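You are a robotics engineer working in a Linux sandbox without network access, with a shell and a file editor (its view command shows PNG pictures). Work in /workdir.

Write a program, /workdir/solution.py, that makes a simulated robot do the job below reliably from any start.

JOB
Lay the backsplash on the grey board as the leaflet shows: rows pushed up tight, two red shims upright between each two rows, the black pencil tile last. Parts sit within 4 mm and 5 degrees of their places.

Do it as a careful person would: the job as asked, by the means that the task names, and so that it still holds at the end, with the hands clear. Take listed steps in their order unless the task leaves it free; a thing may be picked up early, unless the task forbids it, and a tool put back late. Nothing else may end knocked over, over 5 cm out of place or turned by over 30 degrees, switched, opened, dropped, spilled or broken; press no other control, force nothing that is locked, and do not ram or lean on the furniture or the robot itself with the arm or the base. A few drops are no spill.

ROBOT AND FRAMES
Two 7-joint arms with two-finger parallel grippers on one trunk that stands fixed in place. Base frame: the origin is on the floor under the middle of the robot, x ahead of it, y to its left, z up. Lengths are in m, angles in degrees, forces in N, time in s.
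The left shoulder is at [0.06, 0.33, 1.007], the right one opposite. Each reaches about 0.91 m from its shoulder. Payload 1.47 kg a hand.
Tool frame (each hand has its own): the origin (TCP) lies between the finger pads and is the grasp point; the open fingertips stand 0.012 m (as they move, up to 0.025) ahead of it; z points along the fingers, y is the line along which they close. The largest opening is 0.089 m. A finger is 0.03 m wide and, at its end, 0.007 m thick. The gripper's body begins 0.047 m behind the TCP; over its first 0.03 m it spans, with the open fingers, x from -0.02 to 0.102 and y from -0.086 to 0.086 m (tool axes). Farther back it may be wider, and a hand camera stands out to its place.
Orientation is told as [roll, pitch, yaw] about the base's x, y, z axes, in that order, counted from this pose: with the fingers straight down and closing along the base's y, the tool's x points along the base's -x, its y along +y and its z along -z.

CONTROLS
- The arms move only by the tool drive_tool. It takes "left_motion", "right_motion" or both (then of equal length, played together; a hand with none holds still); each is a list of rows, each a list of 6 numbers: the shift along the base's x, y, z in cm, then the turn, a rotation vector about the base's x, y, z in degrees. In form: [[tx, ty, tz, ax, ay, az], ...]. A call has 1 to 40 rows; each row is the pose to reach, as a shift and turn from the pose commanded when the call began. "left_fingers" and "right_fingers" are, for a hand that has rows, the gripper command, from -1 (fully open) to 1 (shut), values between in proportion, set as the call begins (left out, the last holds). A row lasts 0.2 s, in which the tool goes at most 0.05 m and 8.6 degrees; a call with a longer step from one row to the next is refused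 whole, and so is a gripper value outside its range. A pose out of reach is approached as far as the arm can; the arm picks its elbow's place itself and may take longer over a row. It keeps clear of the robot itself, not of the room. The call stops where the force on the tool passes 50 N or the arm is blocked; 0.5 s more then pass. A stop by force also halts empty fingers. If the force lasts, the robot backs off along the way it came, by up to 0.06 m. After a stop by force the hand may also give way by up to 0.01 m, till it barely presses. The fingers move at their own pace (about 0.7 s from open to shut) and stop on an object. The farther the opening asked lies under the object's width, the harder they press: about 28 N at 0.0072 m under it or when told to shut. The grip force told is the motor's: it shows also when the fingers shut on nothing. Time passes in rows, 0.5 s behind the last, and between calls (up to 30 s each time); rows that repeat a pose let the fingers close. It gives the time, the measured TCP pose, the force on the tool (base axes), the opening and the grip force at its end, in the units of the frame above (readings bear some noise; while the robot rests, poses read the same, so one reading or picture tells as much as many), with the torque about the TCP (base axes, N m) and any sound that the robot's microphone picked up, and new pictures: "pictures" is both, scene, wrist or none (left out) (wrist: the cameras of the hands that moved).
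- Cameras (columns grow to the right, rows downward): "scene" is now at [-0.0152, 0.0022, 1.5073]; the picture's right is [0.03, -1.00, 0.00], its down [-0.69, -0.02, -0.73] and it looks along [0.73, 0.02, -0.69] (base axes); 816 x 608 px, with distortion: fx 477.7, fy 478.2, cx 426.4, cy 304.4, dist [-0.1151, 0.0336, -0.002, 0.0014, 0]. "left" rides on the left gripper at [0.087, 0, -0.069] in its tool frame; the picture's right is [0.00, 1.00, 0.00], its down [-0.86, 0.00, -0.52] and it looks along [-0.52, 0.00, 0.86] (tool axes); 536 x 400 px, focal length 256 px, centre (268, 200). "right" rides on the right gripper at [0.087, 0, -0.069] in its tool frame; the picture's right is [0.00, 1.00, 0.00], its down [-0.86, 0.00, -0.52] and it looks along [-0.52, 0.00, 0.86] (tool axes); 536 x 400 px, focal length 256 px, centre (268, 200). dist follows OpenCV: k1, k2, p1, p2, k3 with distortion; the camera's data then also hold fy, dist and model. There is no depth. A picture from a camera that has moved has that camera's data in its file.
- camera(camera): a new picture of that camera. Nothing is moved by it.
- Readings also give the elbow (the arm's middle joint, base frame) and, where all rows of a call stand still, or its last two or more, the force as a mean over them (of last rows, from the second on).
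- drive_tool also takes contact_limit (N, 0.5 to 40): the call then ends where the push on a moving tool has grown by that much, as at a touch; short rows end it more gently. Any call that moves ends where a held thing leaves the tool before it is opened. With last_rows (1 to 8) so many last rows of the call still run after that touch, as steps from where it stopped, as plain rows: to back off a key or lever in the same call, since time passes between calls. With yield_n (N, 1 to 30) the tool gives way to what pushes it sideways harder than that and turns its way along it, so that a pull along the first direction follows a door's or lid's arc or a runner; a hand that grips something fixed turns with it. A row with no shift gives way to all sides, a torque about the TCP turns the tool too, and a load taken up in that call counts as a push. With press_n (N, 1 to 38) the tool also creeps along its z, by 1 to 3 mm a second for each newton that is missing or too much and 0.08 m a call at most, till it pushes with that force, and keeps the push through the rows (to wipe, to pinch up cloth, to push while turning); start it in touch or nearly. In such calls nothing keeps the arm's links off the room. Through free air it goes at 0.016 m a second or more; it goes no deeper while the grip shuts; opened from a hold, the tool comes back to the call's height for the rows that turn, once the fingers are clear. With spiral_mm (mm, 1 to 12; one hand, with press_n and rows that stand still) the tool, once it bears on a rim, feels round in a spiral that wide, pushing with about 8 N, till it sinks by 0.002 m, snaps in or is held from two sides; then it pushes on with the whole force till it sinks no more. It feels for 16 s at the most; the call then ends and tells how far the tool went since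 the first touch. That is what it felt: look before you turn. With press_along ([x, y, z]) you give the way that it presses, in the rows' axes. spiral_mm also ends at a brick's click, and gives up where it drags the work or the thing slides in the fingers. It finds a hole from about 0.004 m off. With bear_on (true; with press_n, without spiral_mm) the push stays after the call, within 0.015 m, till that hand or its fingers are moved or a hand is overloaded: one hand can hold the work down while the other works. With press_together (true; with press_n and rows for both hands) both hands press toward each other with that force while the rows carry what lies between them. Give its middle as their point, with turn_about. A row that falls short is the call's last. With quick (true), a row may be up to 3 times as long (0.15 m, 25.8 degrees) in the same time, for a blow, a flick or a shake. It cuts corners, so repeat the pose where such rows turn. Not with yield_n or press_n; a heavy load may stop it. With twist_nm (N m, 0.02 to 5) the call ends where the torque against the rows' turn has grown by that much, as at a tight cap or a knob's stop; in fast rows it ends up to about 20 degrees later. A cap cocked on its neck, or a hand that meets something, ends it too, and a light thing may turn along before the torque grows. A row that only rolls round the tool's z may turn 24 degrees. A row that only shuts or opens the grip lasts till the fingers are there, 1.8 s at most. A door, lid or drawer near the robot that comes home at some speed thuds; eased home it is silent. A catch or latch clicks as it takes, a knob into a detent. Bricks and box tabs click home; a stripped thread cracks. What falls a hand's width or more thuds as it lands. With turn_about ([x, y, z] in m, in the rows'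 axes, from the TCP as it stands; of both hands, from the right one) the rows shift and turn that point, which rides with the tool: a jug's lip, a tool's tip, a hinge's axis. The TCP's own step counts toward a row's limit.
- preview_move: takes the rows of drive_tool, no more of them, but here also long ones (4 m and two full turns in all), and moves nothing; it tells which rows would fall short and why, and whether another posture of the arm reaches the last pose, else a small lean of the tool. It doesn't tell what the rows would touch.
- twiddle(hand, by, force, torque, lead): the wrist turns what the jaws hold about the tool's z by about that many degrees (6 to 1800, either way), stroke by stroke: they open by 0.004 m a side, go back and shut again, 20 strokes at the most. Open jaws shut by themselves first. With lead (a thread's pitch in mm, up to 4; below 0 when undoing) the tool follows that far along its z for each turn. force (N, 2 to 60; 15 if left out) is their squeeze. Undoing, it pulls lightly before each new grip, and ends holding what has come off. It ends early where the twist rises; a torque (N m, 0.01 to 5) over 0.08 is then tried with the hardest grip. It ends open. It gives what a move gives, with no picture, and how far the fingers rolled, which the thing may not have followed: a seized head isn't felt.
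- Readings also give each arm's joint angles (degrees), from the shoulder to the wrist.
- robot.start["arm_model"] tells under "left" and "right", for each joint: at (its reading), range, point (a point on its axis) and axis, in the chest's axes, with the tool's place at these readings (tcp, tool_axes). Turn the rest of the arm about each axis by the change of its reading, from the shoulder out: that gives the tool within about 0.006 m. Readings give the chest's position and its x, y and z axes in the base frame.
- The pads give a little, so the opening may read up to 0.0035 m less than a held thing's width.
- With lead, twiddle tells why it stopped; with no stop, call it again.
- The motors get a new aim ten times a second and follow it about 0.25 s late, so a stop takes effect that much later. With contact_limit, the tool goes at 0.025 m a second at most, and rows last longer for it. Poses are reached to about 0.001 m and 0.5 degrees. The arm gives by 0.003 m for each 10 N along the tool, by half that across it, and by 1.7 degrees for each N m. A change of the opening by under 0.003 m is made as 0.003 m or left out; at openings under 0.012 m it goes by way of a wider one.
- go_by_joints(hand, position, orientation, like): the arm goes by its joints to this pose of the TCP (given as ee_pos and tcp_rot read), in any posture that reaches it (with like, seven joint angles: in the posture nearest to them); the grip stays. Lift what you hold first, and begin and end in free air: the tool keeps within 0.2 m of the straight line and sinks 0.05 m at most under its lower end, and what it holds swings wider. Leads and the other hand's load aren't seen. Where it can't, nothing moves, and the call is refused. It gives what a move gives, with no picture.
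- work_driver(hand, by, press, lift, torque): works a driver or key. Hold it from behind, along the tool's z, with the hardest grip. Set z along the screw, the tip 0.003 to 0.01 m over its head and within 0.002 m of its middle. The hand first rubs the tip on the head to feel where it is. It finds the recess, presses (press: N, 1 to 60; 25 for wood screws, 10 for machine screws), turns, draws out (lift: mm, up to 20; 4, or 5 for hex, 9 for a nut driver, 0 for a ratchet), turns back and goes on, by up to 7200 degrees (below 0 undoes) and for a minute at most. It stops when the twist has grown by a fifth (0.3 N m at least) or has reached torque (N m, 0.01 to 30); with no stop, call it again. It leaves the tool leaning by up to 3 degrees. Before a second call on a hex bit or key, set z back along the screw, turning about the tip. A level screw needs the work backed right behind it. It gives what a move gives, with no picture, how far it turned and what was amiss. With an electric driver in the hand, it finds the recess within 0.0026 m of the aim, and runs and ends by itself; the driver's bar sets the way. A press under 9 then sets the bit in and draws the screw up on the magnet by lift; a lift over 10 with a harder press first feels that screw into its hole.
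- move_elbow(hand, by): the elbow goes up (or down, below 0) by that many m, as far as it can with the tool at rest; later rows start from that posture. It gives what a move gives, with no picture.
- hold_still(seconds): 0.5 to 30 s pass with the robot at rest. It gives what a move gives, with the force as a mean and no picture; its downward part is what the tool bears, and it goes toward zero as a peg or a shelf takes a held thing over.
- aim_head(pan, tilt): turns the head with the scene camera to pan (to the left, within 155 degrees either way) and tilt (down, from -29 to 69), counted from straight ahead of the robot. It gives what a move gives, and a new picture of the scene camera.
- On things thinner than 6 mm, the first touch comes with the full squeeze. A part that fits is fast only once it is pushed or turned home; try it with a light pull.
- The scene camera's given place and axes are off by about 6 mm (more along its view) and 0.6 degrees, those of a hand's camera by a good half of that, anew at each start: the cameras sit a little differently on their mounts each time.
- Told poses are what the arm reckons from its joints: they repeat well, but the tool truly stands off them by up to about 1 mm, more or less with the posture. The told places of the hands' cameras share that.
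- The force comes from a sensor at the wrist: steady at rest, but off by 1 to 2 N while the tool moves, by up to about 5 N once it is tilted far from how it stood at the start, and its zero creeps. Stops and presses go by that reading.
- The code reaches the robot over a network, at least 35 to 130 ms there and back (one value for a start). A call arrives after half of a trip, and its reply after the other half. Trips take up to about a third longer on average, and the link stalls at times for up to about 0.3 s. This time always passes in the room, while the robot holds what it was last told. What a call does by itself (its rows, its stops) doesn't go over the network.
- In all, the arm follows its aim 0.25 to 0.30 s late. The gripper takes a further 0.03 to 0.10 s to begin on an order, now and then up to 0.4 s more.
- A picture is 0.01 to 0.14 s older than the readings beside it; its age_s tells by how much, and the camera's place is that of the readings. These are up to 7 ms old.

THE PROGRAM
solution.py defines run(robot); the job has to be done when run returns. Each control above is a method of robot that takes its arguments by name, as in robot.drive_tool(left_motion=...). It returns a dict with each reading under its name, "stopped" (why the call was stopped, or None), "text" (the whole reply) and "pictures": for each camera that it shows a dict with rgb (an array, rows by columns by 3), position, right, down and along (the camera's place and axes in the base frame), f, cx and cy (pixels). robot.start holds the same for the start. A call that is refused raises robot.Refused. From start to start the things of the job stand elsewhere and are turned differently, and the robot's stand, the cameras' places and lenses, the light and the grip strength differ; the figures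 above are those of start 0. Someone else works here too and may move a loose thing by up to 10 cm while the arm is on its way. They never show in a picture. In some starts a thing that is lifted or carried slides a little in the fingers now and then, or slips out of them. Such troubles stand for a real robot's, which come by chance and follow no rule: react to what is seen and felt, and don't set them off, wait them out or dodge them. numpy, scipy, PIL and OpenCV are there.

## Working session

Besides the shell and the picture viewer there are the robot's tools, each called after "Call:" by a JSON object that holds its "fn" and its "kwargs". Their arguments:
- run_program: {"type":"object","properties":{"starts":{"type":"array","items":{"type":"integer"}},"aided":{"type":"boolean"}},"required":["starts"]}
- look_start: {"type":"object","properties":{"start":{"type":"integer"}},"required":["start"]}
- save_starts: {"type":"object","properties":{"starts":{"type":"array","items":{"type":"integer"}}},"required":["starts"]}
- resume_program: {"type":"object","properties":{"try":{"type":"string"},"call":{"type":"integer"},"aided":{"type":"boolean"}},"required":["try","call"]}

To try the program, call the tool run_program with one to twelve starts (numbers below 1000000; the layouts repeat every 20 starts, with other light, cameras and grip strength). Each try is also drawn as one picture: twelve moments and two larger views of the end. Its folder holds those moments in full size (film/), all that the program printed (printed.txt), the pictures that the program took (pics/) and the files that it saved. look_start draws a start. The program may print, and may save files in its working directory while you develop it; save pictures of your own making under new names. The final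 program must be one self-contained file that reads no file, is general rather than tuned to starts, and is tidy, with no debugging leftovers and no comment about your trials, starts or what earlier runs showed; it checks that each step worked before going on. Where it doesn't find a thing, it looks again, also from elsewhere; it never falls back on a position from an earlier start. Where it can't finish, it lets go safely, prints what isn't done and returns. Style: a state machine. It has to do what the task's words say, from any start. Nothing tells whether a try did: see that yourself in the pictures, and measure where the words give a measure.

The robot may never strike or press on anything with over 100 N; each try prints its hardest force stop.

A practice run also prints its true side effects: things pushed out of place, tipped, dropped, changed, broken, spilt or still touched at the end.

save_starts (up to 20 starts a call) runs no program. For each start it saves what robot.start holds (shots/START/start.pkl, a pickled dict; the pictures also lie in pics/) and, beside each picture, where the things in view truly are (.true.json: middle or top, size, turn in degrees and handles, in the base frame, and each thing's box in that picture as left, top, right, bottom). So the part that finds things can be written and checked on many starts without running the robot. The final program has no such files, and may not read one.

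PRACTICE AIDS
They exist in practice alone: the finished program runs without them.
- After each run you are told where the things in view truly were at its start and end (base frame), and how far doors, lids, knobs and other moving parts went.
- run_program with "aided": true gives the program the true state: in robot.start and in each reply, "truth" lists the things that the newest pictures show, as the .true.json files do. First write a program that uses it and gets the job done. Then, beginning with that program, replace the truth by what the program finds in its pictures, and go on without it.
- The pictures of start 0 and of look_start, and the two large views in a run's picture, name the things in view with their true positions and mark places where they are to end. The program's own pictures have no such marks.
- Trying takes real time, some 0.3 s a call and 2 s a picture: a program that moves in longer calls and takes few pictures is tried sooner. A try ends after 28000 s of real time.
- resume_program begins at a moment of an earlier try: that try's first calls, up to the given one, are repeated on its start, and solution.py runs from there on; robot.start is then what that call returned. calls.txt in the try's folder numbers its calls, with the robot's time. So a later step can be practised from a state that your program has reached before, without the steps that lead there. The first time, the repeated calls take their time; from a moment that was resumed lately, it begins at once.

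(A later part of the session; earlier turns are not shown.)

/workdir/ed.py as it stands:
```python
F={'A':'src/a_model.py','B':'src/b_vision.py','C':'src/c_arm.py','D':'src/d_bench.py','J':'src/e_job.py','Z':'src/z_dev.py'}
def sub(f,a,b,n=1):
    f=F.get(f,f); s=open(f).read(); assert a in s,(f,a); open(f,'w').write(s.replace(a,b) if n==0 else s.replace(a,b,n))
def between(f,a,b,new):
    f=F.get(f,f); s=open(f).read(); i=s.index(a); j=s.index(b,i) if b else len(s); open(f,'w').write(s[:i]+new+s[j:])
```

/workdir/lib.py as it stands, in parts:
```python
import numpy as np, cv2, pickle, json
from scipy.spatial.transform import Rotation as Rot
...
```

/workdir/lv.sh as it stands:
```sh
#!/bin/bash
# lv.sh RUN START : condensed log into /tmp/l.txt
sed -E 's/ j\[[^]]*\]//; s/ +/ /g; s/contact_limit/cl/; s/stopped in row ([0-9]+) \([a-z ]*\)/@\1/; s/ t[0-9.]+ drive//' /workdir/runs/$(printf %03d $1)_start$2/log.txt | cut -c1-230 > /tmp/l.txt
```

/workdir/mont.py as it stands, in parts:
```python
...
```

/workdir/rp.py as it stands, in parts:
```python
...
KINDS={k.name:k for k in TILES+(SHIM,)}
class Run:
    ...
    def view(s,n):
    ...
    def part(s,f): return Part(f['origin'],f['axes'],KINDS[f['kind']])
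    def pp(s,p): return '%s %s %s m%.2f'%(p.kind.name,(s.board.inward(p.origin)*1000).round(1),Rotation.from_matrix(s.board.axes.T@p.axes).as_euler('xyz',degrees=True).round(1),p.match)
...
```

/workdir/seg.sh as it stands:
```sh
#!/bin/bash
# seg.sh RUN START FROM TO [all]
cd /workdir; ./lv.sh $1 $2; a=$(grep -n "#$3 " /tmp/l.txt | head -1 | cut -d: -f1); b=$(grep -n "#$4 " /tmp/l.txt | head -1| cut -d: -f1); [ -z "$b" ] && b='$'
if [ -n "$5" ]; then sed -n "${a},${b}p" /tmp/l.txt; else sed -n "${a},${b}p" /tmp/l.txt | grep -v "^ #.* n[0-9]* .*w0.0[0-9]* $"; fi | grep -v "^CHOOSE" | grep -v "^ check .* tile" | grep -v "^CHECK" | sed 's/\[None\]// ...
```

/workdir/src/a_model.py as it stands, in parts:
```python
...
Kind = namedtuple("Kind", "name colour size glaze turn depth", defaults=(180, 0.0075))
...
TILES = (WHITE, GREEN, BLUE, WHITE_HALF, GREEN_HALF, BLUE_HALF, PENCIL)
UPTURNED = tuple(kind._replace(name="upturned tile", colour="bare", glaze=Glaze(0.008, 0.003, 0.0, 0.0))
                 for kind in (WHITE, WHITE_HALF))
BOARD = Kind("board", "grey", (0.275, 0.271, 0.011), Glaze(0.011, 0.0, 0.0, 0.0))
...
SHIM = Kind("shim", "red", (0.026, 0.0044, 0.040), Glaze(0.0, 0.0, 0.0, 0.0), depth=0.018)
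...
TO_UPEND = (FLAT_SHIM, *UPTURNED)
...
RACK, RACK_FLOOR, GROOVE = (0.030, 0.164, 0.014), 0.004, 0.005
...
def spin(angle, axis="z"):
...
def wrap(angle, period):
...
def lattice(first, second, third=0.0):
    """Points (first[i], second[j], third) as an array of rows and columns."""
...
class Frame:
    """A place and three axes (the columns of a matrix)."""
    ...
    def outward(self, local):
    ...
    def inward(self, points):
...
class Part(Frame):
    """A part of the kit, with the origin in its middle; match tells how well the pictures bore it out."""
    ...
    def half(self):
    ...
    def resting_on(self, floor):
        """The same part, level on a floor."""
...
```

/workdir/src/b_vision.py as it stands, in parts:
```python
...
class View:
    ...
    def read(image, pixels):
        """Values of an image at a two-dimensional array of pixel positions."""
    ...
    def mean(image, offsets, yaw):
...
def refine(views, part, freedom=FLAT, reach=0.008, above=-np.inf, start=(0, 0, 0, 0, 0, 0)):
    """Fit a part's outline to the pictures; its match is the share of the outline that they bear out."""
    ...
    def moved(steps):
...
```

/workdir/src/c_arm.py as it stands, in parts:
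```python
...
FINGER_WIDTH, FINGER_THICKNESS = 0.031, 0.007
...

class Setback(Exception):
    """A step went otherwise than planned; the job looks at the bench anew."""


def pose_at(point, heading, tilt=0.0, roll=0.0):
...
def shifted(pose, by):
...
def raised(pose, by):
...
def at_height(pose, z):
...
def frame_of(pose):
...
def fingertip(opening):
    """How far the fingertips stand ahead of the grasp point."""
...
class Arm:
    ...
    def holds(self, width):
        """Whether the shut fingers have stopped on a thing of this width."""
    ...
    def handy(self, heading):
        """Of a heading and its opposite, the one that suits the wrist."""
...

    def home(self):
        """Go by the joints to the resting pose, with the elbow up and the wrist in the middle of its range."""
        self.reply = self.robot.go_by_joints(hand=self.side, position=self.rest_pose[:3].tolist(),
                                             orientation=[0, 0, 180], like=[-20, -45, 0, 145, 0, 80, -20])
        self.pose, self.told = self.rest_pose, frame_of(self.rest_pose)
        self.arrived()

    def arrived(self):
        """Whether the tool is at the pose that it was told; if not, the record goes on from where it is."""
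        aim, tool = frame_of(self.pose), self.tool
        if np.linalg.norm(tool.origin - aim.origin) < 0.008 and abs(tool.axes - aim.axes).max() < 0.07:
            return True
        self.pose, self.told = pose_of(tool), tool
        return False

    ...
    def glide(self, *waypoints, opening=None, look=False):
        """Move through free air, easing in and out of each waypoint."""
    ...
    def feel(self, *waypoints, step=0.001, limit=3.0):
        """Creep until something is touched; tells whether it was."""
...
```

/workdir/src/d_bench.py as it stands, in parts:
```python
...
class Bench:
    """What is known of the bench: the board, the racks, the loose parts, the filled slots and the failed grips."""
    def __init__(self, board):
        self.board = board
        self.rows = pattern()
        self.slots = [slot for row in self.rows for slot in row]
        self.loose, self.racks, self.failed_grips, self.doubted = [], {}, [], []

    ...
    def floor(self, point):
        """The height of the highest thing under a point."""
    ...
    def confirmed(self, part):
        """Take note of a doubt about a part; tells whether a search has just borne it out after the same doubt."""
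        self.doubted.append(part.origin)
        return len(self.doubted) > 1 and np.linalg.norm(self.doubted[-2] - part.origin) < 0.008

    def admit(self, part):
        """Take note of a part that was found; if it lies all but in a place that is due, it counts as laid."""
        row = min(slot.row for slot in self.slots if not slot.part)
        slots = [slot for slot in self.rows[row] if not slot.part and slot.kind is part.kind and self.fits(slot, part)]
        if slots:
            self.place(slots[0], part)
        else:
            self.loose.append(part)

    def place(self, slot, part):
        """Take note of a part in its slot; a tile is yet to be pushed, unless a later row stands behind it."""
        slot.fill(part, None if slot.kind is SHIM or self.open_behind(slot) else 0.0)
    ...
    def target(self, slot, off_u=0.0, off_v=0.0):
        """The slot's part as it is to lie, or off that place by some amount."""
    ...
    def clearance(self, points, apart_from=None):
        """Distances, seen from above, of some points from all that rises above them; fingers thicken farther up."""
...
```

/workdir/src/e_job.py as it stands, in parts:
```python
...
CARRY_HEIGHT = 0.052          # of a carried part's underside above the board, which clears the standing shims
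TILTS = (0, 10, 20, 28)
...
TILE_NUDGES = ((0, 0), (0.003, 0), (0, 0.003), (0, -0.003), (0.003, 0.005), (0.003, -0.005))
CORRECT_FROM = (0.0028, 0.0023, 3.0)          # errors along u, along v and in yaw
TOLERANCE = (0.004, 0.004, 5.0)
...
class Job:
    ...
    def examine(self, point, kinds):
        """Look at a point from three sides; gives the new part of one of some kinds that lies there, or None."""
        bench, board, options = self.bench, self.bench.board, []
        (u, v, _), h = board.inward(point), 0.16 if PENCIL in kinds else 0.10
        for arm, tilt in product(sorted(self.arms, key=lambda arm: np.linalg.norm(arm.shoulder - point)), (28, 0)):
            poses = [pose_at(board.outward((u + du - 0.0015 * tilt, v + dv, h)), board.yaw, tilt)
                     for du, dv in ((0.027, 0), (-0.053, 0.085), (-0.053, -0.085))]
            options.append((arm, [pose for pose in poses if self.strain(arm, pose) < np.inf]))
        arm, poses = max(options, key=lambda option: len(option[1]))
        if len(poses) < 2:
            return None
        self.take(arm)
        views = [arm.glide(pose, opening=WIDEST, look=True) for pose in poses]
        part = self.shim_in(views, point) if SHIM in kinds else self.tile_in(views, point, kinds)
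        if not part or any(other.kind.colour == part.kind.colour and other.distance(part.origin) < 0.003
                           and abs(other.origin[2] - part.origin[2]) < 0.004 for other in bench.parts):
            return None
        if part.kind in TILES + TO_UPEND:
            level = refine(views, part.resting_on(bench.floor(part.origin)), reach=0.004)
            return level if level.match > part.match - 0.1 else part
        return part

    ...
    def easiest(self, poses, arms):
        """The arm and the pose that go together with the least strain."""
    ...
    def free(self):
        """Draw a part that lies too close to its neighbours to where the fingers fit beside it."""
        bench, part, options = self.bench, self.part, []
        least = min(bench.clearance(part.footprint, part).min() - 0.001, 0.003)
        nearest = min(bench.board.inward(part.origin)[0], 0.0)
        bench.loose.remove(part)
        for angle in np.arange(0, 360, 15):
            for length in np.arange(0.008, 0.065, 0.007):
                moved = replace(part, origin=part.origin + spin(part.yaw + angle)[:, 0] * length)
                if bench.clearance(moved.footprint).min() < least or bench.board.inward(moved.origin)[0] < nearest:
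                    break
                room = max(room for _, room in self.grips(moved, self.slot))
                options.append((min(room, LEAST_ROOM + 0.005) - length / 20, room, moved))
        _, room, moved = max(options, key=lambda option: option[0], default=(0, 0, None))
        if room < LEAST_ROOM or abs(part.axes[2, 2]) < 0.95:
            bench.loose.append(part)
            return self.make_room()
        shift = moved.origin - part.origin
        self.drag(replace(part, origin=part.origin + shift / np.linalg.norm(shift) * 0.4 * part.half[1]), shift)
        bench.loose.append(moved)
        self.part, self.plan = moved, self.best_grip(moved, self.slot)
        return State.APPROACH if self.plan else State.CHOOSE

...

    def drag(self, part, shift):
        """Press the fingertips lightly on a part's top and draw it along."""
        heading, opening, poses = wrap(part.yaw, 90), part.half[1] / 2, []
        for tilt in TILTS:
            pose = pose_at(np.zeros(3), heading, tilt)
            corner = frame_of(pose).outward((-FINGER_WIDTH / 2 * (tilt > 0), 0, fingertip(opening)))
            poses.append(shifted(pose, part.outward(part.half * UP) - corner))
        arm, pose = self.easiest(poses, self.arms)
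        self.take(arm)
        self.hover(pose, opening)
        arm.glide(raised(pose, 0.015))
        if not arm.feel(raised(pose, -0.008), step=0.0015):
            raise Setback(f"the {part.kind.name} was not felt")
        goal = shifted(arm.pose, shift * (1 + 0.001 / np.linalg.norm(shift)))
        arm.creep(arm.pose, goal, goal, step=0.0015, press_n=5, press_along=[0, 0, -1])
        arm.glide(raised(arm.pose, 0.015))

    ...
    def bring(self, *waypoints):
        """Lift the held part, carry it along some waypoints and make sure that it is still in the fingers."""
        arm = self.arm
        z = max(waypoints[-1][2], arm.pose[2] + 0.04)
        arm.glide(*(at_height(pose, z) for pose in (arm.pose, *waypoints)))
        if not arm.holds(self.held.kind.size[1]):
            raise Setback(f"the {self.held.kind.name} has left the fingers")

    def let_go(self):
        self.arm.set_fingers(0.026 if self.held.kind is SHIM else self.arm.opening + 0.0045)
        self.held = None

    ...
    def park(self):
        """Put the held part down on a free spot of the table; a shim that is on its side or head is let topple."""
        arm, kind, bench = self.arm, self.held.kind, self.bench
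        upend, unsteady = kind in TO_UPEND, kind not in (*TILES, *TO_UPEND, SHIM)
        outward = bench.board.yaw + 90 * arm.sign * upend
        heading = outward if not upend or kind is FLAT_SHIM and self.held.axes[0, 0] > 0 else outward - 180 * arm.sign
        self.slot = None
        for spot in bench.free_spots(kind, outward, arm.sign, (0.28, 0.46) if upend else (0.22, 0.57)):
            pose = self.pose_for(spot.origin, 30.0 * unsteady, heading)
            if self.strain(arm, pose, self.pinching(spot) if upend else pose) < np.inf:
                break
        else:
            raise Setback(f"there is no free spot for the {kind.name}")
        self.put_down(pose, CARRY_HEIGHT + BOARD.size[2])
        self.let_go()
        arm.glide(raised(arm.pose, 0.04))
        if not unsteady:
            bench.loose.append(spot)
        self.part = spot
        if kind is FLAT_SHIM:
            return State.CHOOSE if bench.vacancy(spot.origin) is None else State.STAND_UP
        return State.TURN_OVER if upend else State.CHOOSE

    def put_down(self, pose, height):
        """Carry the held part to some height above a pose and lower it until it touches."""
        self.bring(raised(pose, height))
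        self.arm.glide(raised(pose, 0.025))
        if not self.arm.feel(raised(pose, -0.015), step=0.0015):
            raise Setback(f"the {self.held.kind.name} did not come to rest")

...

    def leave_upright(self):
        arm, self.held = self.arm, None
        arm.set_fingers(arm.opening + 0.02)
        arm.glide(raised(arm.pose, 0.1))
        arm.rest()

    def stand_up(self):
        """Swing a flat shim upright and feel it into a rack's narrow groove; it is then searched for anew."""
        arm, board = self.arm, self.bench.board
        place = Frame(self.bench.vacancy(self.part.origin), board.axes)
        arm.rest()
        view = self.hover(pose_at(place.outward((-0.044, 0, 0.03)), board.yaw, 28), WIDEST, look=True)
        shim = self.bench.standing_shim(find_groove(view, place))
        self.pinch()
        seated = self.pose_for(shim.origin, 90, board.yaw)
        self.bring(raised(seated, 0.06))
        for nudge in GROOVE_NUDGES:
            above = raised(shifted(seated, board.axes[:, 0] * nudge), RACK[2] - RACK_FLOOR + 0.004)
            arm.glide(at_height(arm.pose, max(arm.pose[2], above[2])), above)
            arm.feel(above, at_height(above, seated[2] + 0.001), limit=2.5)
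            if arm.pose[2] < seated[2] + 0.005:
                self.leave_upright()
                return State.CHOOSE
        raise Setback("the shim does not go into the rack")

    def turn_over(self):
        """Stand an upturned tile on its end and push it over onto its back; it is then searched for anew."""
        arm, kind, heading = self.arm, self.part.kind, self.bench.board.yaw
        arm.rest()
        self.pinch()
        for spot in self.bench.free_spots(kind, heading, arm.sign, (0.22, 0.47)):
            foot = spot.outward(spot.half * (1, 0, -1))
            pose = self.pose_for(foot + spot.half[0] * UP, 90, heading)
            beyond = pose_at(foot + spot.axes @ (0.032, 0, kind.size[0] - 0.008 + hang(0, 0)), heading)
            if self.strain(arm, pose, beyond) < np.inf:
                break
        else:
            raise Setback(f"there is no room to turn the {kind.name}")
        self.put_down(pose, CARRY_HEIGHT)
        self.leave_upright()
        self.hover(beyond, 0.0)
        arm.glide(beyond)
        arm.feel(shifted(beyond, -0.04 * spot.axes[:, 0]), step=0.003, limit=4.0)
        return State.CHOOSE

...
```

```bash
cd /workdir && ./seg.sh 21 6 151 166 | cut -c1-190; echo; ./seg.sh 21 6 585 636 | cut -c1-190
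```

```text
SEEK [shim of row 2 at -110 mm]
 #153 camera
 #154 r n16 [ 143. -181.6 99.1] rot[ -0.1 27.6 179.7] F[0.8 0.6 0.2] w0.0888 PIC 
 TRUE tile shim [ 157. -179.1 2.2] 96.0 tilt 90
 #155 r n6 [ 62.4 -96.3 100. ] rot[ -0.1 27.7 179.7] F[0.6 0.2 0.2] w0.0888 PIC 
 TRUE white tile [ 80.6 -81.4 5.2] -90.0 tilt 0
 #156 r n8 [ 62.7 -267.1 99.6] rot[ -0.2 27.6 179.7] F[0.8 0.5 0.1] w0.0888 PIC 
 examined [ 158. -182. 0.] -> ('shim  [ 155.9 -180.3 3.8] rpy [ -5.4 1.1 -178.4] m0.91', (0.0044, 0.04, 0.026)) | TRUE tile shim [ 157. -179.1 2.2] y96 t90.0
APPROACH 
 #157 r n7 [ 155.4 -183.3 83.8] rot[ -5.4 0.5 -178.9] F[ 0.1 -0.1 0.1] w0.0696 PIC 
 TRUE tile shim [ 157. -179.1 2.2] 96.0 tilt 90
 SETBACK the shim is not where it was
RECOVER 
SEEK 
 #160 camera
 #161 r n16 [ 143. -181.6 100.4] rot[ 0. 27.5 179.5] F[0.8 0.6 0.2] w0.0888 PIC 
 TRUE tile shim [ 157. -179.1 2.2] 96.0 tilt 90
 #162 r n6 [ 62.7 -97.1 99.7] rot[ 0. 27.4 179.5] F[0.8 0.5 0. ] w0.0888 PIC 
 TRUE white tile [ 80.6 -81.4 5.2] -90.0 tilt 0
 #163 r n8 [ 62.9 -266.8 100.1] rot[ -0.1 27.4 179.4] F[0.8 0.4 0.5] w0.0888 PIC 
 examined [ 158. -182. 0.] -> ('shim  [ 155.9 -180.6 3.8] rpy [ -4.6 1.1 -178.4] m0.91', (0.0044, 0.04, 0.026)) | TRUE tile shim [ 157. -179.1 2.2] y96 t90.0
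APPROACH 
 #164 r n7 [ 155.5 -182.8 82.8] rot[ -4.7 0.9 -179.1] F[ 0.2 -0.3 0. ] w0.0696 PIC 
 TRUE tile shim [ 157. -179.1 2.2] 96.0 tilt 90
 seen shim  [ 156.3 -180.4 3.8] rpy [ -4.7 0.8 177.4] m0.70 ('right', array([-2.8, 0.8, -4.7]), 0.018)
GRIP 
 #166 r n6 [ 155.7 -183.3 33.6] rot[ -4.7 0.5 177. ] F[ 0.3 -0.3 0.1] w0.0509 cl=4.0 

 SETBACK TEST drop of shim
RECOVER [shim of row 4 at -110 mm]
SEEK [shim of row 4 at -110 mm]
 #588 camera
 #589 r n18 [ 244.5 -235.1 99.8] rot[ -0.1 28.3 179.6] F[0.7 0. 0.4] w0.0888 PIC 
 TRUE tile shim [ 266.3 -237.6 -8.8] -177.0 tilt 90
 #590 r n6 [ 164.1 -150.6 100.6] rot[ -0.1 28.4 179.6] F[ 0.9 -0.1 0.2] w0.0888 PIC 
 #591 r n8 [ 163.8 -320.2 100. ] rot[ -0.1 28.3 179.6] F[0.8 0.2 0.3] w0.0888 PIC 
 examined [ 259. -235. 0.] -> ('shim  [ 266. -239.6 -8.8] rpy [ 0. 0. -86.8] m0.92', (0.04, 0.026, 0.0044)) | TRUE tile shim [ 266.3 -237.6 -8.8] y-177 t90.0
APPROACH 
 #592 r n20 [ 266. -239.3 77.4] rot[ -0.1 0.4 -87.4] F[ 0.4 -0.4 0. ] w0.0557 PIC 
 TRUE tile shim [ 266.3 -237.6 -8.8] -177.0 tilt 90
 seen shim  [ 266.5 -239.5 -8.8] rpy [ 0. 0. -86.6] m0.82 ('right', array([93.2, 0. , 0. ]), np.float64(0.0))
FREE 
 #595 r n16 [ 266.4 -234.8 27.6] rot[ -0.3 0.4 -177. ] F[ 0.6 -0.2 0.4] w0.0064 cl=3.0 @6: TOUCH
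 #596 r n27 [ 264.3 -197.3 23.6] rot[ -0.2 0.4 -177. ] F[ 0. -0.7 -0.2] w0.0064 press_n=5 
APPROACH 
 #599 r n19 [ 263.1 -183.7 77.7] rot[ 0. 0.3 -87.1] F[ 0.6 -0.5 -0.2] w0.0560 PIC 
 SETBACK the shim is not where it was
RECOVER 
SEEK 
 #602 camera
 #603 r n18 [ 244.4 -235.2 100. ] rot[ -0.3 28.2 179.5] F[0.9 0.3 0.2] w0.0888 PIC 
 TRUE tile shim [ 266.3 -237.6 -8.8] -177.0 tilt 90
 #604 r n6 [ 164.3 -150.4 100. ] rot[ -0.3 28.2 179.5] F[0.8 0.2 0. ] w0.0888 PIC 
 #605 r n8 [ 164.5 -320.3 100.4] rot[ -0.3 28.2 179.5] F[0.8 0.2 0.1] w0.0888 PIC 
 examined [ 259. -235. 0.] -> ('shim  [ 266. -239.6 -8.8] rpy [ 0. 0. -86.9] m0.92', (0.04, 0.026, 0.0044)) | TRUE tile shim [ 266.3 -237.6 -8.8] y-177 t90.0
APPROACH 
 #606 r n20 [ 266. -239.1 77.6] rot[ -0.1 0.4 -87.4] F[ 0.5 -0.3 0. ] w0.0560 PIC 
 TRUE tile shim [ 266.3 -237.6 -8.8] -177.0 tilt 90
 seen shim  [ 266.7 -239.4 -8.8] rpy [ 0. 0. -86.4] m0.82 ('right', array([93.3, 0. , 0. ]), np.float64(0.0))
FREE 
 #609 r n16 [ 266.3 -234.3 27.7] rot[ 0. 0.3 -176.8] F[ 0.8 -0.6 0.4] w0.0072 cl=3.0 @6: TOUCH
 #610 r n27 [ 264.3 -196.9 24.9] rot[ 0. 0.3 -176.8] F[ 0.4 -0.5 0.2] w0.0072 press_n=5 
APPROACH 
 #613 r n19 [ 263.4 -183.3 77.6] rot[ 0. 0.3 -87. ] F[ 0.4 -0.3 -0.1] w0.0560 PIC 
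 seen shim  [ 264.5 -203.5 -8.8] rpy [ 0. 0. -86.4] m0.82 ('right', array([93.3, 0. , 0. ]), 0.018)
GRIP 
 #615 r n29 [ 264.1 -183.2 27.4] rot[ 0.1 0.2 -87. ] F[ 0.5 -0.4 0.8] w0.0371 cl=4.0 @16: TOUCH
 SETBACK the fingers met something beside the shim
RECOVER 
SEEK 
 #618 camera
 #619 r n18 [ 244.2 -235.1 100. ] rot[ -0.3 28.5 179.6] F[0.5 0.2 0.4] w0.0888 PIC 
 TRUE tile shim [ 266.3 -237.6 -8.8] -177.0 tilt 90
 #620 r n6 [ 163.6 -150.6 99.6] rot[ -0.3 28.5 179.6] F[0.8 0. 0.3] w0.0888 PIC 
 #621 r n8 [ 163.4 -320.5 99.1] rot[ -0.4 28.5 179.6] F[ 0.7 -0.1 0.5] w0.0888 PIC 
 examined [ 259. -235. 0.] -> ('shim  [ 266. -239.6 -8.8] rpy [ 0. 0. -87.] m0.92', (0.04, 0.026, 0.0044)) | TRUE tile shim [ 266.3 -237.6 -8.8] y-177 t90.0
APPROACH 
 #622 r n20 [ 265.9 -239.4 77.2] rot[ -0.2 0.3 -87.6] F[ 0.4 -0.5 0.3] w0.0560 PIC 
 TRUE tile shim [ 266.3 -237.6 -8.8] -177.0 tilt 90
 seen shim  [ 266.4 -239.6 -8.8] rpy [ 0. 0. -86.5] m0.85 ('right', array([93.2, 0. , 0. ]), np.float64(0.0))
FREE 
 #625 r n16 [ 264.2 -235.6 18.1] rot[ 0.1 0.3 -176.8] F[ 0.3 -0.5 0.5] w0.0067 cl=3.0 @14: TOUCH
 #626 r n32 [ 241. -199.5 18.2] rot[ 0.2 0.6 -176.8] F[ 1.7 -1.2 5.1] w0.0067 press_n=5 
APPROACH 
 #629 r n19 [ 241.6 -183.5 77.7] rot[ 0.2 0.5 -86.9] F[ 0.3 -0.8 0. ] w0.0557 PIC 
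 TRUE tile shim [ 243.1 -200.7 -8.8] -176.0 tilt 90
 seen shim  [ 242.5 -202.8 -8.8] rpy [ 0. 0. -86.5] m0.85 ('right', array([93.3, 0. , 0. ]), 0.018)
GRIP 
 #631 r n31 [ 241.3 -182.7 13.6] rot[ 0. 0.4 -86.9] F[ 0.3 -0.2 0.8] w0.0368 cl=4.0 @30: TOUCH
PARK 
 #635 r n27 [ 135. -274.7 14.8] rot[ -0.1 1. -90.4] F[0.6 0. 0.5] w0.0259 cl=3.0 @18: TOUCH
```

```bash
cd /workdir && for s in 4 5; do ./lv.sh 21 $s; grep -B14 -A14 "^SHIFT" /tmp/l.txt | grep -E "^SHIFT|laid|TRUE|^CHECK|^--" | cut -c1-150 | head -60; done
```

```text
 TRUE white tile [35.5 79.4 5.3] -90.0 tilt 0
 laid white tile uvh [35.4 79.4 5. ] rpy [ 0. 0. 89.9] m1.00 err [10.4 -3.1 -0.1]
SHIFT [white tile of row 1 at +82 mm]
 TRUE white tile [36.5 81.4 5.3] -90.0 tilt 0
 laid white tile uvh [35.5 81. 5. ] rpy [ 0. 0. 89.9] m1.00 err [10.5 -1.5 -0.1]
 TRUE blue half tile [ 151.3 -281.3 -5.7] 5.0 tilt 0
--
 TRUE green half tile [ 85.5 106.5 5.3] -90.0 tilt 0
 laid green half tile uvh [ 85.7 106.1 5. ] rpy [ 0. 0. 89.1] m0.98 err [ 6.3 -3.9 -0.9]
SHIFT [green half tile of row 2 at +110 mm]
 TRUE green half tile [ 86.5 110.5 5.3] -90.0 tilt 0
 laid green half tile uvh [ 84.1 109.7 5. ] rpy [ 0. 0. 90.3] m1.00 err [ 4.7 -0.3 0.3]
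 TRUE white tile [171.1 279.7 -5.7] 0.0 tilt 0
--
 examined [ 68. -117. -0.] -> ('shim uvh [ 53.6 -109.8 20. ] rpy [ 1. -0. 90.1] m0.92', (0.026, 0.0044, 0.04)) | TRUE blue half tile [ 25.9 -108.6 5.3
CHECK [shim of row 2 at -110 mm]
 TRUE green tile [ 25.7 -27.6 5.3] 90.0 tilt 0
SHIFT [white tile of row 2 at +28 mm]
 TRUE white tile [85.6 25.5 5.3] -90.0 tilt 0
 laid white tile uvh [84.5 25.4 5. ] rpy [ 0. 0. 89.6] m1.00 err [ 5.1 -2.1 -0.4]
--
 TRUE green tile [ 25.7 -27.6 5.3] 90.0 tilt 0
SHIFT [white tile of row 3 at -28 mm]
 TRUE white tile [140.7 -27.4 5.3] -90.0 tilt 0
 laid white tile uvh [139.6 -27.4 5. ] rpy [ 0. 0. 89.6] m1.00 err [ 5.8 0.1 -0.4]
 TRUE tile shim [ 239.2 -235.2 9.3] -90.0 tilt 0
--
 TRUE white half tile [194.5 106.8 5.3] -90.0 tilt 0
 laid white half tile uvh [194.4 107.3 5. ] rpy [ 0. 0. 90.] m1.00 err [ 6.2 -2.7 -0. ]
SHIFT [white half tile of row 4 at +110 mm]
 TRUE white half tile [194.5 110.8 5.3] -90.0 tilt 0
 laid white half tile uvh [192.7 109.7 5. ] rpy [ 0. 0. 90.1] m1.00 err [ 4.5 -0.3 0.1]
 TRUE white tile [197.3 185.8 -5.7] 2.0 tilt 0
 TRUE white tile [36. 78.7 5. ] -90.0 tilt 0
 laid white tile uvh [34.9 80.2 5. ] rpy [ 0. 0. 90.1] m1.00 err [ 9.9 -2.3 0.1]
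SHIFT [white tile of row 1 at +82 mm]
 TRUE white tile [36. 79.7 5. ] -90.0 tilt 0
 laid white tile uvh [34.2 80.3 5. ] rpy [ 0. 0. 90.2] m1.00 err [ 9.2 -2.2 0.2]
 TRUE blue half tile [ 138.1 -250.9 -6. ] 3.0 tilt 0
--
 examined [316. 295. -0.] -> ('shim uvh [296. 289.3 13. ] rpy [ 1.4 0. 89.7] m0.95', (0.026, 0.0044, 0.04)) | TRUE tile shim [297.2 288.1 13.1] y90 t0
CHECK [None]
 TRUE green tile [ 25.4 -27.3 5. ] -90.0 tilt 0
SHIFT [green half tile of row 2 at +110 mm]
 TRUE green half tile [ 85.2 107.4 5. ] -90.0 tilt 0
 laid green half tile uvh [ 82.9 108. 5. ] rpy [ 0. 0. 90.6] m0.83 err [ 3.5 -2. 0.6]
--
 TRUE green tile [ 25.4 -27.3 5. ] -90.0 tilt 0
SHIFT [blue tile of row 3 at +82 mm]
 TRUE blue tile [139. 80.1 5. ] 90.0 tilt 0
 laid blue tile uvh [136.8 81.1 5. ] rpy [ 0. 0. 90.4] m1.00 err [ 3. -1.4 0.4]
--
SHIFT [white half tile of row 4 at +110 mm]
 TRUE white half tile [193.2 107.8 5. ] -90.0 tilt 0
 laid white half tile uvh [191.9 108.3 5. ] rpy [ 0. 0. 90.1] m1.00 err [ 3.7 -1.7 0.1]
```

```bash
cd /workdir && ls runs/021_start5 runs/021_start5/film | head -40; cat runs/021_start5/printed.txt | cut -c1-300; ls runs/021_start5/pics | grep -c true; cat t_err.py | head -50
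```

```text
runs/021_start5:
calls.txt
film
film.png
log.txt
pics
printed.txt
rec.pkl
solution.py

runs/021_start5/film:
00_0s.png
01_70s.png
02_153s.png
03_291s.png
04_561s.png
05_694s.png
06_856s.png
07_1156s.png
08_1404s.png
09_1575s.png
10_1709s.png
11_1926s.png
The backsplash is laid.
calls 761 t 1926.2 setbacks 10
0
from rp import *
import collections
def cases(runs,states):
    out=[]
    for r in runs:
        R=Run(r); done=set()
        for f in R.fits:
            n=f['views'][0]
            if f['state'] not in states or f['kind']=='pencil tile' or n not in R.file: continue
            if f['state'] in('approach','carry') and n in done: continue
            done.add(n)
            T=[t for t in R.rec['views'][f['views'][-1]]['truth'] if t['name'].replace('tile shim','shim')==f['kind']]
            if not T: continue
            t=min(T,key=lambda t:np.linalg.norm(t['centre']-f['origin']))
            if np.linalg.norm(t['centre']-f['origin'])>0.012: continue
            out.append((r,R,f,t))
    return out
if __name__=='__main__':
    E=collections.defaultdict(list)
    for r,R,f,t in cases(sys.argv[2:],sys.argv[1].split(',')):
        vs=[R.view(n) for n in f['views']]; q=refine(vs,R.part(f),f['freedom'],f['reach'],f['above'])
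        e=(q.origin-t['centre'])*1000; c=-vs[0].camera.axes[:,1]*(1,1,0); c/=np.linalg.norm(c)
        E[f['state'],q.kind.colour].append((e@c,np.cross(c,e)[2],e[2],wrap(q.yaw-t['yaw'],90),q.match))
    for k in sorted(E):
        a=np.array(E[k]); print(k,len(a),'mean',a.mean(0).round(2),'sd',a.std(0).round(2),'max',abs(a[:,:4]).max(0).round(1),'minmatch %.2f'%a[:,4].min())
```

```bash
cd /workdir && cat > t_fin.py <<'E'
"""true final errors (aided runs) from the last truth lists"""
from rp import *
allv=[]
for d in sorted(sum([glob.glob(f'runs/{int(r):03d}_*') for r in sys.argv[1:]],[])):
    if 'is laid' not in open(d+'/printed.txt').read() and 'off its place' not in open(d+'/printed.txt').read() or 'missing' in open(d+'/printed.txt').read(): continue
    rec=pickle.load(open(d+'/rec.pkl','rb')); o=rec['board'][0]; true=np.append(o[:2].round(2),0.751); b=Bench(Frame(true,np.eye(3)))
    ns=sorted(rec['views'])[-2:]; E={}
    for n in ns:
        for t in rec['views'][n]['truth']:
            s=min(b.slots,key=lambda s:np.linalg.norm(b.target(s).origin-t['centre']))
            e=(np.array(t['centre'])-b.target(s).origin)*1000
            if np.linalg.norm(e)<12: E[s]=(e[0],e[1],wrap(t['yaw'],90),t['tilt'])
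    a=np.array(list(E.values())); allv+=[(s.row,s.v,s.kind is SHIM,*e) for s,e in E.items()]
    print(d[5:],'board err',((o-true)*1000).round(1),'yaw %.2f'%Frame(*rec['board']).yaw,'n',len(a),'u',a[:,0].min().round(1),a[:,0].max().round(1),'v',a[:,1].min().round(1),a[:,1].max().round(1),'yaw',abs(a[:,2]).max(),'tilt',a[:,3].max())
a=np.array(allv,float)
for v in sorted(set(a[:,1])):
    for sh in (0,1):
        m=(a[:,1]==v)&(a[:,2]==sh)
        if m.any(): print('v %+.3f'%v,'shim' if sh else 'tile',m.sum(),'mean %.1f sd %.1f min %.1f max %.1f'%(a[m,4].mean(),a[m,4].std(),a[m,4].min(),a[m,4].max()))
E
python3 t_fin.py 10 11 12 13 14 15 20 21
```

```text
012_start21 board err [ 0.2 -0.6 -0. ] yaw -0.13 n 16 u -1.2 0.0 v -1.5 1.0 yaw 0.0 tilt 0.0
012_start23 board err [-0.5 -0.7 -0.4] yaw 0.39 n 16 u -2.2 0.0 v -2.5 1.5 yaw 1.0 tilt 0.0
012_start25 board err [-1.3 -0.6 -0.1] yaw 0.34 n 16 u -2.2 0.0 v -2.5 2.5 yaw 1.0 tilt 0.0
012_start26 board err [-0.9  0.8 -0.3] yaw 0.12 n 16 u -1.4 0.0 v -2.0 1.5 yaw 1.0 tilt 0.0
012_start28 board err [ 0.1 -0.4 -0.1] yaw 0.02 n 16 u -1.2 0.0 v -1.0 0.5 yaw 0.0 tilt 0.0
012_start29 board err [ 0.6  0.2 -0.2] yaw 0.12 n 16 u -1.2 0.0 v -1.0 0.5 yaw 0.0 tilt 0.0
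015_start10 board err [-0.1 -0.5 -0.1] yaw -0.05 n 16 u -0.8 0.0 v -2.0 0.5 yaw 0.0 tilt 0.0
015_start11 board err [ 0.7 -0.4  0. ] yaw -0.28 n 16 u -1.2 0.0 v -2.0 1.5 yaw 0.0 tilt 0.0
020_start3 board err [-0.3  0.3 -0.4] yaw 0.18 n 16 u -1.4 0.0 v -2.5 1.5 yaw 1.0 tilt 0.0
020_start5 board err [-0.4  0.1 -0.1] yaw 0.36 n 16 u -1.8 0.0 v -2.5 1.5 yaw 0.0 tilt 180.0
021_start1 board err [ 0.6 -0.2  0. ] yaw -0.15 n 16 u -1.2 0.2 v -1.0 1.0 yaw 0.0 tilt 0.0
021_start4 board err [-0.7 -0.4 -0.3] yaw -0.11 n 16 u -1.2 0.0 v -2.5 1.0 yaw 0.0 tilt 0.0
021_start5 board err [-0.6  0.1 -0. ] yaw 0.33 n 16 u -1.8 0.0 v -2.5 1.0 yaw 0.0 tilt 0.0
021_start6 board err [-0.3 -1.3 -0.2] yaw -0.23 n 16 u -1.4 0.0 v -2.5 0.5 yaw 0.0 tilt 0.0
v -0.110 tile 28 mean 0.0 sd 0.6 min -1.0 max 1.0
v -0.110 shim 28 mean -0.3 sd 0.7 min -2.0 max 1.0
v -0.083 tile 28 mean 0.0 sd 0.7 min -0.5 max 1.5
v -0.028 tile 28 mean -0.6 sd 1.0 min -2.5 max 1.5
v +0.028 tile 28 mean -0.0 sd 1.3 min -2.5 max 2.5
v +0.083 tile 28 mean -0.6 sd 1.0 min -2.5 max 0.5
v +0.110 tile 28 mean -0.9 sd 0.8 min -2.0 max 0.0
v +0.110 shim 28 mean -0.3 sd 0.8 min -2.0 max 1.0
```

```bash
cd /workdir && cat >> t_fin.py <<'E'
for row in range(4):
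    for name,m in (('end',(abs(a[:,1])>0.05)&(a[:,2]==0)),('mid',abs(a[:,1])<0.05),('shim',a[:,2]==1)):
        m=m&(a[:,0]==row)
        if m.any(): print(row,name,m.sum(),'u mean %.2f sd %.2f min %.1f max %.1f'%(a[m,3].mean(),a[m,3].std(),a[m,3].min(),a[m,3].max()),'dist max %.1f'%np.hypot(a[m,3],a[m,4]).max())
print(np.sort(np.hypot(a[:,3],a[:,4]))[-12:].round(1))
E
python3 t_fin.py 10 11 12 13 14 15 20 21 | tail -13; cat start0/pics/000_scene.json | head -c 1500; ls start0 start0/pics; python3 - <<'E'
import json
t=json.load(open('/workdir/shots/0/pics/000_scene.true.json')) if __import__('os').path.exists('/workdir/shots/0/pics/000_scene.true.json') else None
import glob; print(glob.glob('/workdir/shots/0/**/*',recursive=True))
print(json.dumps(t)[:900])
E
```

```text
v +0.110 shim 28 mean -0.3 sd 0.8 min -2.0 max 1.0
0 end 28 u mean -0.00 sd 0.00 min -0.0 max 0.0 dist max 2.5
0 mid 14 u mean -0.00 sd 0.00 min -0.0 max 0.0 dist max 2.5
1 end 28 u mean -0.40 sd 0.00 min -0.4 max -0.4 dist max 2.0
1 mid 14 u mean -0.90 sd 0.50 min -1.4 max -0.4 dist max 2.9
1 shim 19 u mean -0.20 sd 0.00 min -0.2 max -0.2 dist max 2.0
2 end 28 u mean -0.80 sd 0.00 min -0.8 max -0.8 dist max 2.6
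2 mid 14 u mean -0.94 sd 0.52 min -1.8 max 0.2 dist max 2.6
2 shim 25 u mean -0.60 sd 0.00 min -0.6 max -0.6 dist max 2.1
3 end 28 u mean -0.20 sd 0.00 min -0.2 max -0.2 dist max 2.0
3 mid 14 u mean -1.27 sd 0.46 min -2.2 max -0.2 dist max 2.7
3 shim 12 u mean 0.00 sd 0.00 min 0.0 max 0.0 dist max 2.0
[2.3 2.5 2.5 2.5 2.5 2.5 2.6 2.6 2.7 2.9 2.9 2.9]
{"position": [-0.0152, 0.0022, 1.5073], "right": [0.0252, -0.9997, 0.0], "down": [-0.6868, -0.0173, -0.7266], "along": [0.7264, 0.0183, -0.6871], "f": 477.7, "cx": 426.4, "cy": 304.4, "fy": 478.2, "dist": [-0.1151, 0.0336, -0.002, 0.0014, 0], "model": "radial", "age_s": 0.032}start0:
pics

start0/pics:
000_left.json
000_left.png
000_right.json
000_right.png
000_scene.json
000_scene.png
['/workdir/shots/0/start.pkl', '/workdir/shots/0/pics', '/workdir/shots/0/pics/000_scene.png', '/workdir/shots/0/pics/000_left.json', '/workdir/shots/0/pics/000_left.png', '/workdir/shots/0/pics/000_scene.json', '/workdir/shots/0/pics/000_scene.true.json', '/workdir/shots/0/pics/000_right.true.json', '/workdir/shots/0/pics/000_right.png', '/workdir/shots/0/pics/000_left.true.json', '/workdir/shots/0/pics/000_right.json']
{"time_s": 0.0, "things": [{"name": "white tile", "centre": [0.477, 0.164, 0.745], "size": [0.105, 0.05, 0.01], "yaw": -4.0, "tilt": 0, "foot_top_z": [0.74, 0.75], "box": [326, 398, 366, 450]}, {"name": "green tile", "centre": [0.502, -0.344, 0.745], "size": [0.105, 0.05, 0.01], "yaw": -3.0, "tilt": 0, "foot_top_z": [0.74, 0.75], "box": [598, 388, 639, 440]}, {"name": "blue half tile", "centre": [0.616, -0.365, 0.745], "size": [0.05, 0.05, 0.01], "yaw": -2.0, "tilt": 0, "foot_top_z": [0.74, 0.75], "box": [599, 355, 629, 378]}, {"name": "green half tile", "centre": [0.595, 0.346, 0.745], "size": [0.05, 0.05, 0.01], "yaw": -178.0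, "tilt": 0, "foot_top_z": [0.74, 0.75], "box": [252, 360, 282, 383]}, {"name": "white tile", "centre": [0.662, 0.254, 0.745], "size": [0.105, 0.05, 0.01], "yaw": 9.0, "tilt": 0, "foot_top_z": [0.74, 0.75], "box": [304, 328, 329, 369]}, {"name": "white tile", "cent
```

```bash
cd /workdir && ./seg.sh 21 4 86 96 all | cut -c1-150; ./seg.sh 21 4 146 156 all | cut -c1-150; grep -h "  board" runs/021_*/log.txt
```

```text
 #86 l n6 [ 30.2 214.2 14.4] rot[ -0.2 -0.1 178.2] F[-0.3 0. -0.2] w0.0609 cl=4.0 
 #87 l n4 [ 29.9 213.9 14.4] rot[ -0.2 -0.1 178.2] F[-0.3 -0.7 -0.2] w0.0500 
CARRY [white tile of row 1 at +82 mm]
 #88 l n21 [36.3 82. 77.4] rot[ 0. -0.2 89.9] F[-0.2 0.1 -1.1] w0.0500 
SET_DOWN [white tile of row 1 at +82 mm]
 #89 l n3 [36.1 78.5 77.5] rot[-0.1 -0.2 89.9] F[-0.2 0.2 -0.9] w0.0500 
 #90 l n3 [35.4 78.5 44. ] rot[-0.1 -0.2 89.9] F[-0.2 -0.1 -0.7] w0.0500 
 #91 l n11 [36.2 78.5 28.6] rot[-0.1 -0.2 89.9] F[ 0. -0.2 -0.9] w0.0500 cl=3.0 
 #92 l n4 [36.4 81.5 28.8] rot[-0.1 -0.2 89.9] F[-0.4 -0.2 -1.1] w0.0500 cl=3.0 
 #93 l n13 [35.9 81.5 25.5] rot[-0.1 -0.1 89.9] F[-0.1 -0.5 -0.2] w0.0500 cl=3.0 @7: TOUCH
 #94 l n4 [35.9 81.5 25.5] rot[-0.1 -0.1 89.9] F[-0.2 -0.4 -0.1] w0.0544 
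INSPECT [white tile of row 1 at +82 mm]
 #95 l n5 [36.3 82.2 85.3] rot[-0.1 -0.1 90. ] F[-0.4 -0.2 -0.4] w0.0544 PIC 
 TRUE white tile [35.5 79.4 5.3] -90.0 tilt 0
 laid white tile  [35.4 79.4 5. ] rpy [ 0. 0. 89.9] m1.00 err [10.4 -3.1 -0.1]
SHIFT [white tile of row 1 at +82 mm]
 #96 l n21 [-20.7 510.5 269.8] rot[ 0.1 0.1 179.9] F[-0.1 -0.3 -0.1] w0.0544 
 #146 l n5 [122.6 382.7 26.1] rot[ 0. -0.1 -160.2] F[-0.5 0.1 0.4] w0.0611 
 #147 l n6 [123.2 383.2 14.8] rot[ 0. -0.1 -160.2] F[-0.8 -0.3 0.2] w0.0611 cl=4.0 
 #148 l n4 [123.2 383.2 14.9] rot[ 0. -0.1 -160.2] F[-0.9 -0.3 0.1] w0.0500 
CARRY [green half tile of row 2 at +110 mm]
 #149 l n26 [ 86.4 110. 77.4] rot[ 0.1 0. 90.1] F[-0.7 -0.3 -0.7] w0.0500 
SET_DOWN [green half tile of row 2 at +110 mm]
 #150 l n3 [ 85.7 107. 78.3] rot[ 0.1 0. 89.6] F[-0.5 0. -0.5] w0.0500 
 #151 l n3 [ 85.7 106.4 44.6] rot[ 0.1 0. 89.6] F[-0.7 0.5 -0.5] w0.0500 
 #152 l n11 [ 86. 106.8 29.1] rot[ 0.1 0. 89.6] F[-0.2 0. -0.4] w0.0500 cl=3.0 
 #153 l n4 [ 86.1 109.8 28.9] rot[ 0.1 0. 89.6] F[-0.4 0.1 -0.7] w0.0500 cl=3.0 
 #154 l n13 [ 86. 109.8 25.9] rot[ 0.1 0. 89.6] F[-0.5 0.3 0.4] w0.0500 cl=3.0 @7: TOUCH
 #155 l n4 [ 86. 109.8 25.9] rot[ 0.1 0. 89.6] F[-0.6 0.3 0.3] w0.0540 
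INSPECT [green half tile of row 2 at +110 mm]
 #156 l n5 [ 85.9 109.7 85.9] rot[ 0.1 0. 89.6] F[-0.5 0.4 -0.2] w0.0540 PIC 
  board [0.3206 0.1098 0.751 ] -0.15382978502145364 [array([-0.5185,  0.4451, -0.7377, -0.6227,  3.0826,  2.8155]), array([ 3.5242, -2.8277, -7.6404, -0.0887,  2.6039,  4.9894])] [-2.9998  0.1991 -6.3305 -8.8539  0.8954  1.5158]
  board [ 0.3193 -0.0904  0.7507] -0.11411783657055775 [array([-1.0332, -1.1133,  7.0057, -2.9682, 12.1288, -1.6745]), array([-0.5916, -0.1343, -0.5134, -0.9182, -0.4949, 10.9929])] [ -0.371    7.2895  11.2786 -11.5032  -0.8057   3.8134]
  board [ 0.4694 -0.0399  0.751 ] 0.33484630929454184 [array([-3.2163, -1.6098,  7.8065, -5.6661,  0.8097, -4.8199]), array([ 0.699 , -0.6163,  2.4007, -4.5045,  5.5914, -8.8772])] [-0.0793  0.599  -8.2985 10.3135 -0.569  -1.4081]
  board [ 0.4697 -0.0413  0.7508] -0.23021586632800342 [array([-0.3616,  1.7685, -6.3226, -6.0648,  1.5107,  0.7854]), array([-1.6203,  0.6037, -3.1732, -3.2413, -3.7865,  3.7563])] [-0.141  -2.6152 -2.8408  4.5257 -0.0579 -0.1079]
```

```bash
cd /workdir && python3 - <<'E'
from ed import *
between('C','    def home(self):','    def arrived(','''    def go(self, pose, posture):
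        """Go by the joints to a pose, in the posture nearest to the given one."""
        self.reply = self.robot.go_by_joints(hand=self.side, position=pose[:3].tolist(), like=posture,
                                             orientation=[pose[5], pose[4], wrap(pose[3] + 180, 360)])
        self.pose, self.told = pose, frame_of(pose)
        self.arrived()

    def home(self):
        self.go(self.rest_pose, ELBOW_UP)

''')
sub('C','''

class Setback''','''ELBOW_UP, WRIST_BACK = [-20, -45, 0, 145, 0, 80, -20], [0, 45, 0, 135, 0, -70, 0]          # joint angles


class Setback''')
sub('J','''        arm.glide(*(at_height(pose, z) for pose in (arm.pose, *waypoints)))
        if not arm.holds(self.held.kind.size[1]):
            raise Setback(f"the {self.held.kind.name} has left the fingers")
''','''        arm.glide(*(at_height(pose, z) for pose in (arm.pose, *waypoints)))
        self.assure_hold()

    def assure_hold(self):
        if not self.arm.holds(self.held.kind.size[1]):
            raise Setback(f"the {self.held.kind.name} has left the fingers")
''')
sub('J','''"""Lift the held part, carry it along some waypoints and make sure that it is still in the fingers."""''','''"""Lift the held part and carry it along some waypoints."""''')
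sub('J','''        self.put_down(pose, CARRY_HEIGHT + BOARD.size[2])
''','''        self.bring(raised(pose, CARRY_HEIGHT + BOARD.size[2]))
        self.put_down(pose)
''')
sub('J','''    def put_down(self, pose, height):
        """Carry the held part to some height above a pose and lower it until it touches."""
        self.bring(raised(pose, height))
''','''    def put_down(self, pose):
        """Lower the held part from above a pose until it touches."""
''')
sub('J','''    def leave_upright(self):''','''    def swing_up(self, pose):
        """Lift the pinched part and bend the wrist back, so that the part hangs upright above a pose."""
        above = raised(pose, 0.1)
        self.arm.glide(at_height(self.arm.pose, above[2]))
        self.arm.go(above, WRIST_BACK)
        self.assure_hold()

    def leave_upright(self):''')
sub('J','''        self.bring(raised(seated, 0.06))
''','''        self.swing_up(seated)
''')
sub('J','''        self.put_down(pose, CARRY_HEIGHT)
''','''        self.swing_up(pose)
        self.put_down(pose)
''')
sub('J','''        if part.kind in TILES + TO_UPEND:
            level''','''        if part.kind is not SHIM:
            level''')
between('J','    def drag(self','        arm, pose = self.easiest(poses, self.arms)','''    def drag(self, part, shift):
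        """Press the fingertips lightly on a part's top, where they have room, and draw it along."""
        opening, poses = part.half[1] / 2, []
        sole = lattice(np.linspace(-1, 1, 7), np.linspace(-1, 1, 5)) * (FINGER_WIDTH, opening + 2 * FINGER_THICKNESS, 0) / 2
        spots = [Frame(part.outward(part.half * (a, b, 1)), spin(self.arm.handy(wrap(part.yaw, 90) + turn)))
                 for a, b, turn in product((0, -0.5, 0.5), (0, -0.5, 0.5), (0, 90))]
        spot = max(spots, key=lambda spot: min(0.002, *(self.bench.clearance(spot.outward(sole) + way).min()
                                                        for way in (0, shift))))
        for tilt in TILTS:
            pose = pose_at(np.zeros(3), spot.yaw, tilt)
            corner = frame_of(pose).outward((-FINGER_WIDTH / 2 * (tilt > 0), 0, fingertip(opening)))
            poses.append(shifted(pose, spot.origin - corner))
''')
sub('J','''        if not arm.feel(raised(pose, -0.008), step=0.0015):
            raise Setback(f"the {part.kind.name} was not felt")''','''        if not arm.feel(raised(pose, -0.008), step=0.0015) or arm.pose[2] > pose[2] + 0.004:
            raise Setback(f"the {part.kind.name} was not felt")''')
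sub('J','''        shift = moved.origin - part.origin
        self.drag(replace(part, origin=part.origin + shift / np.linalg.norm(shift) * 0.4 * part.half[1]), shift)
''','''        self.drag(part, moved.origin - part.origin)
''')
sub('J','CORRECT_FROM = (0.0028, 0.0023, 3.0)','CORRECT_FROM = (0.0028, 0.002, 3.0)')
sub('D','''        self.doubted.append(part.origin)
        return len(self.doubted) > 1 and np.linalg.norm(self.doubted[-2] - part.origin) < 0.008
''','''        again = any(np.linalg.norm(point - part.origin) < 0.008 for point in self.doubted)
        self.doubted.append(part.origin)
        return again and part in self.found
''')
sub('D','self.loose, self.racks, self.failed_grips, self.doubted = [], {}, [], []','self.loose, self.racks = [], {}\n        self.found, self.doubted, self.failed_grips = [], [], []')
sub('D','''        else:
            self.loose.append(part)
''','''        else:
            self.loose.append(part)
            self.found.append(part)
''')
E
cat > /tmp/t.py <<'E'
import sys; sys.path.insert(0,'/workdir')
from rp import *
for d in sorted(glob.glob('runs/02[01]_*')):
    R=Run(d)
    for e in R.rec.get('examined',[]):
        if e['out'] and e['out'][2]=='shim' and e['out'][3][0]<0.005 and all(n in R.file for n in e['views']):
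            vs=[R.view(n) for n in e['views']]; p=Part(e['out'][0],e['out'][1],SHIM._replace(size=e['out'][3]),e['out'][4])
            b=Bench(R.board); b.loose=[Part(o,a,(KINDS.get(k) or UPTURNED[0])._replace(size=s)) for o,a,k,s in e['known']]
            b.racks={k:Part(o,a,Kind('f',None,RACK,None)) for k,(o,a) in e.get('racks',{}).items()}
            l=refine(vs,p.resting_on(b.floor(p.origin)),reach=0.004)
            T=[t for t in R.rec['views'][e['views'][0]]['truth'] if 'shim' in t['name'] and np.linalg.norm(np.array(t['centre'])-p.origin)<0.015]
            print(d[5:],e['views'][0],p.kind.size,R.pp(p),'|',R.pp(l),[((R.board.inward(t['centre'])*1000).round(1).tolist(),t['yaw'],t['tilt']) for t in T])
E
python3 /tmp/t.py
```

```text
020_start3 549 (0.0044, 0.04, 0.026) shim [158.2 -76.3  12.6] [  1.7  14.1 179.8] m0.83 | shim [157.3 -75.5  23. ] [  0.    0.  179.3] m0.59 []
020_start5 197 (0.0044, 0.04, 0.026) shim [ 158.1 -334.1    2.4] [  -1.2    0.4 -175.2] m0.85 | shim [ 158.  -333.9    2. ] [   0.     0.  -175.5] m0.85 [([157.3, -336.1, 2.1], 94.0, 90)]
020_start5 379 (0.0044, 0.026, 0.04) shim [ 189.4 -265.4    7.4] [ 0.4 -0.9  5.4] m0.81 | shim [ 189.3 -265.4    9. ] [0.  0.  4.9] m0.82 [([188.8, -267.2, 9.1], -86.0, 180)]
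020_start5 624 (0.0044, 0.04, 0.026) shim [ 267.  -274.7    4.2] [   2.7   -1.5 -176. ] m0.81 | shim [ 267.3 -274.3    2. ] [   0.     0.  -175.5] m0.82 []
021_start1 320 (0.0044, 0.04, 0.026) shim [ 254.4 -196.4    4.7] [-3.8 -1.4  4.1] m0.91 | shim [ 254.5 -196.3    2. ] [0.  0.  4.4] m0.84 [([253.9, -196.2, 2.0], 94.0, 90)]
021_start1 554 (0.0044, 0.04, 0.026) shim [199.7 222.6   3.5] [  -2.1    0.8 -167.7] m0.96 | shim [199.8 222.6   2. ] [   0.    0. -168.] m0.99 [([198.8, 222.7, 2.0], 96.0, 90)]
021_start1 618 (0.0044, 0.026, 0.04) shim [295.5 162.4   9. ] [ 0.  -0.4 -1.8] m0.85 | shim [295.5 162.3   9. ] [ 0.   0.  -3.7] m0.90 [([293.9, 163.0, 9.0], -94.0, 180)]
021_start5 223 (0.0044, 0.04, 0.026) shim [ 288.8 -108.3    5.7] [ 1.4 -1.6 -6.4] m0.85 | shim [ 288.9 -108.3    2. ] [ 0.   0.  -6.7] m0.81 [([288.9, -109.8, 2.0], 174.0, 90)]
021_start5 235 (0.0044, 0.04, 0.026) shim [293.5 -89.3   4.6] [ 1.1 -1.2 -8.3] m0.85 | shim [293.6 -89.4   2. ] [ 0.   0.  -8.7] m0.80 [([294.0, -90.8, 2.0], -8.0, 90)]
021_start5 663 (0.0044, 0.026, 0.04) shim [ 198.2 -264.     7.9] [ 0.1 -0.5 -1. ] m0.80 | shim [ 198.1 -264.     9. ] [ 0.   0.  -1.3] m0.81 []
021_start6 154 (0.0044, 0.04, 0.026) shim [ 155.9 -180.3    3.8] [  -5.4    1.1 -178.4] m0.91 | shim [ 155.9 -180.7    2. ] [   0.     0.  -178.5] m0.89 [([157.0, -179.1, 2.2], 96.0, 90)]
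021_start6 161 (0.0044, 0.04, 0.026) shim [ 155.9 -180.6    3.8] [  -4.6    1.1 -178.4] m0.91 | shim [ 156.  -180.7    2. ] [   0.     0.  -178.7] m0.89 [([157.0, -179.1, 2.2], 96.0, 90)]
021_start6 236 (0.0044, 0.04, 0.026) shim [228.3 217.7   3.2] [  1.   -0.1 179. ] m0.93 | shim [228.5 217.7   2. ] [  0.    0.  179.4] m0.94 [([227.4, 220.2, 2.2], 90.0, 90)]
```

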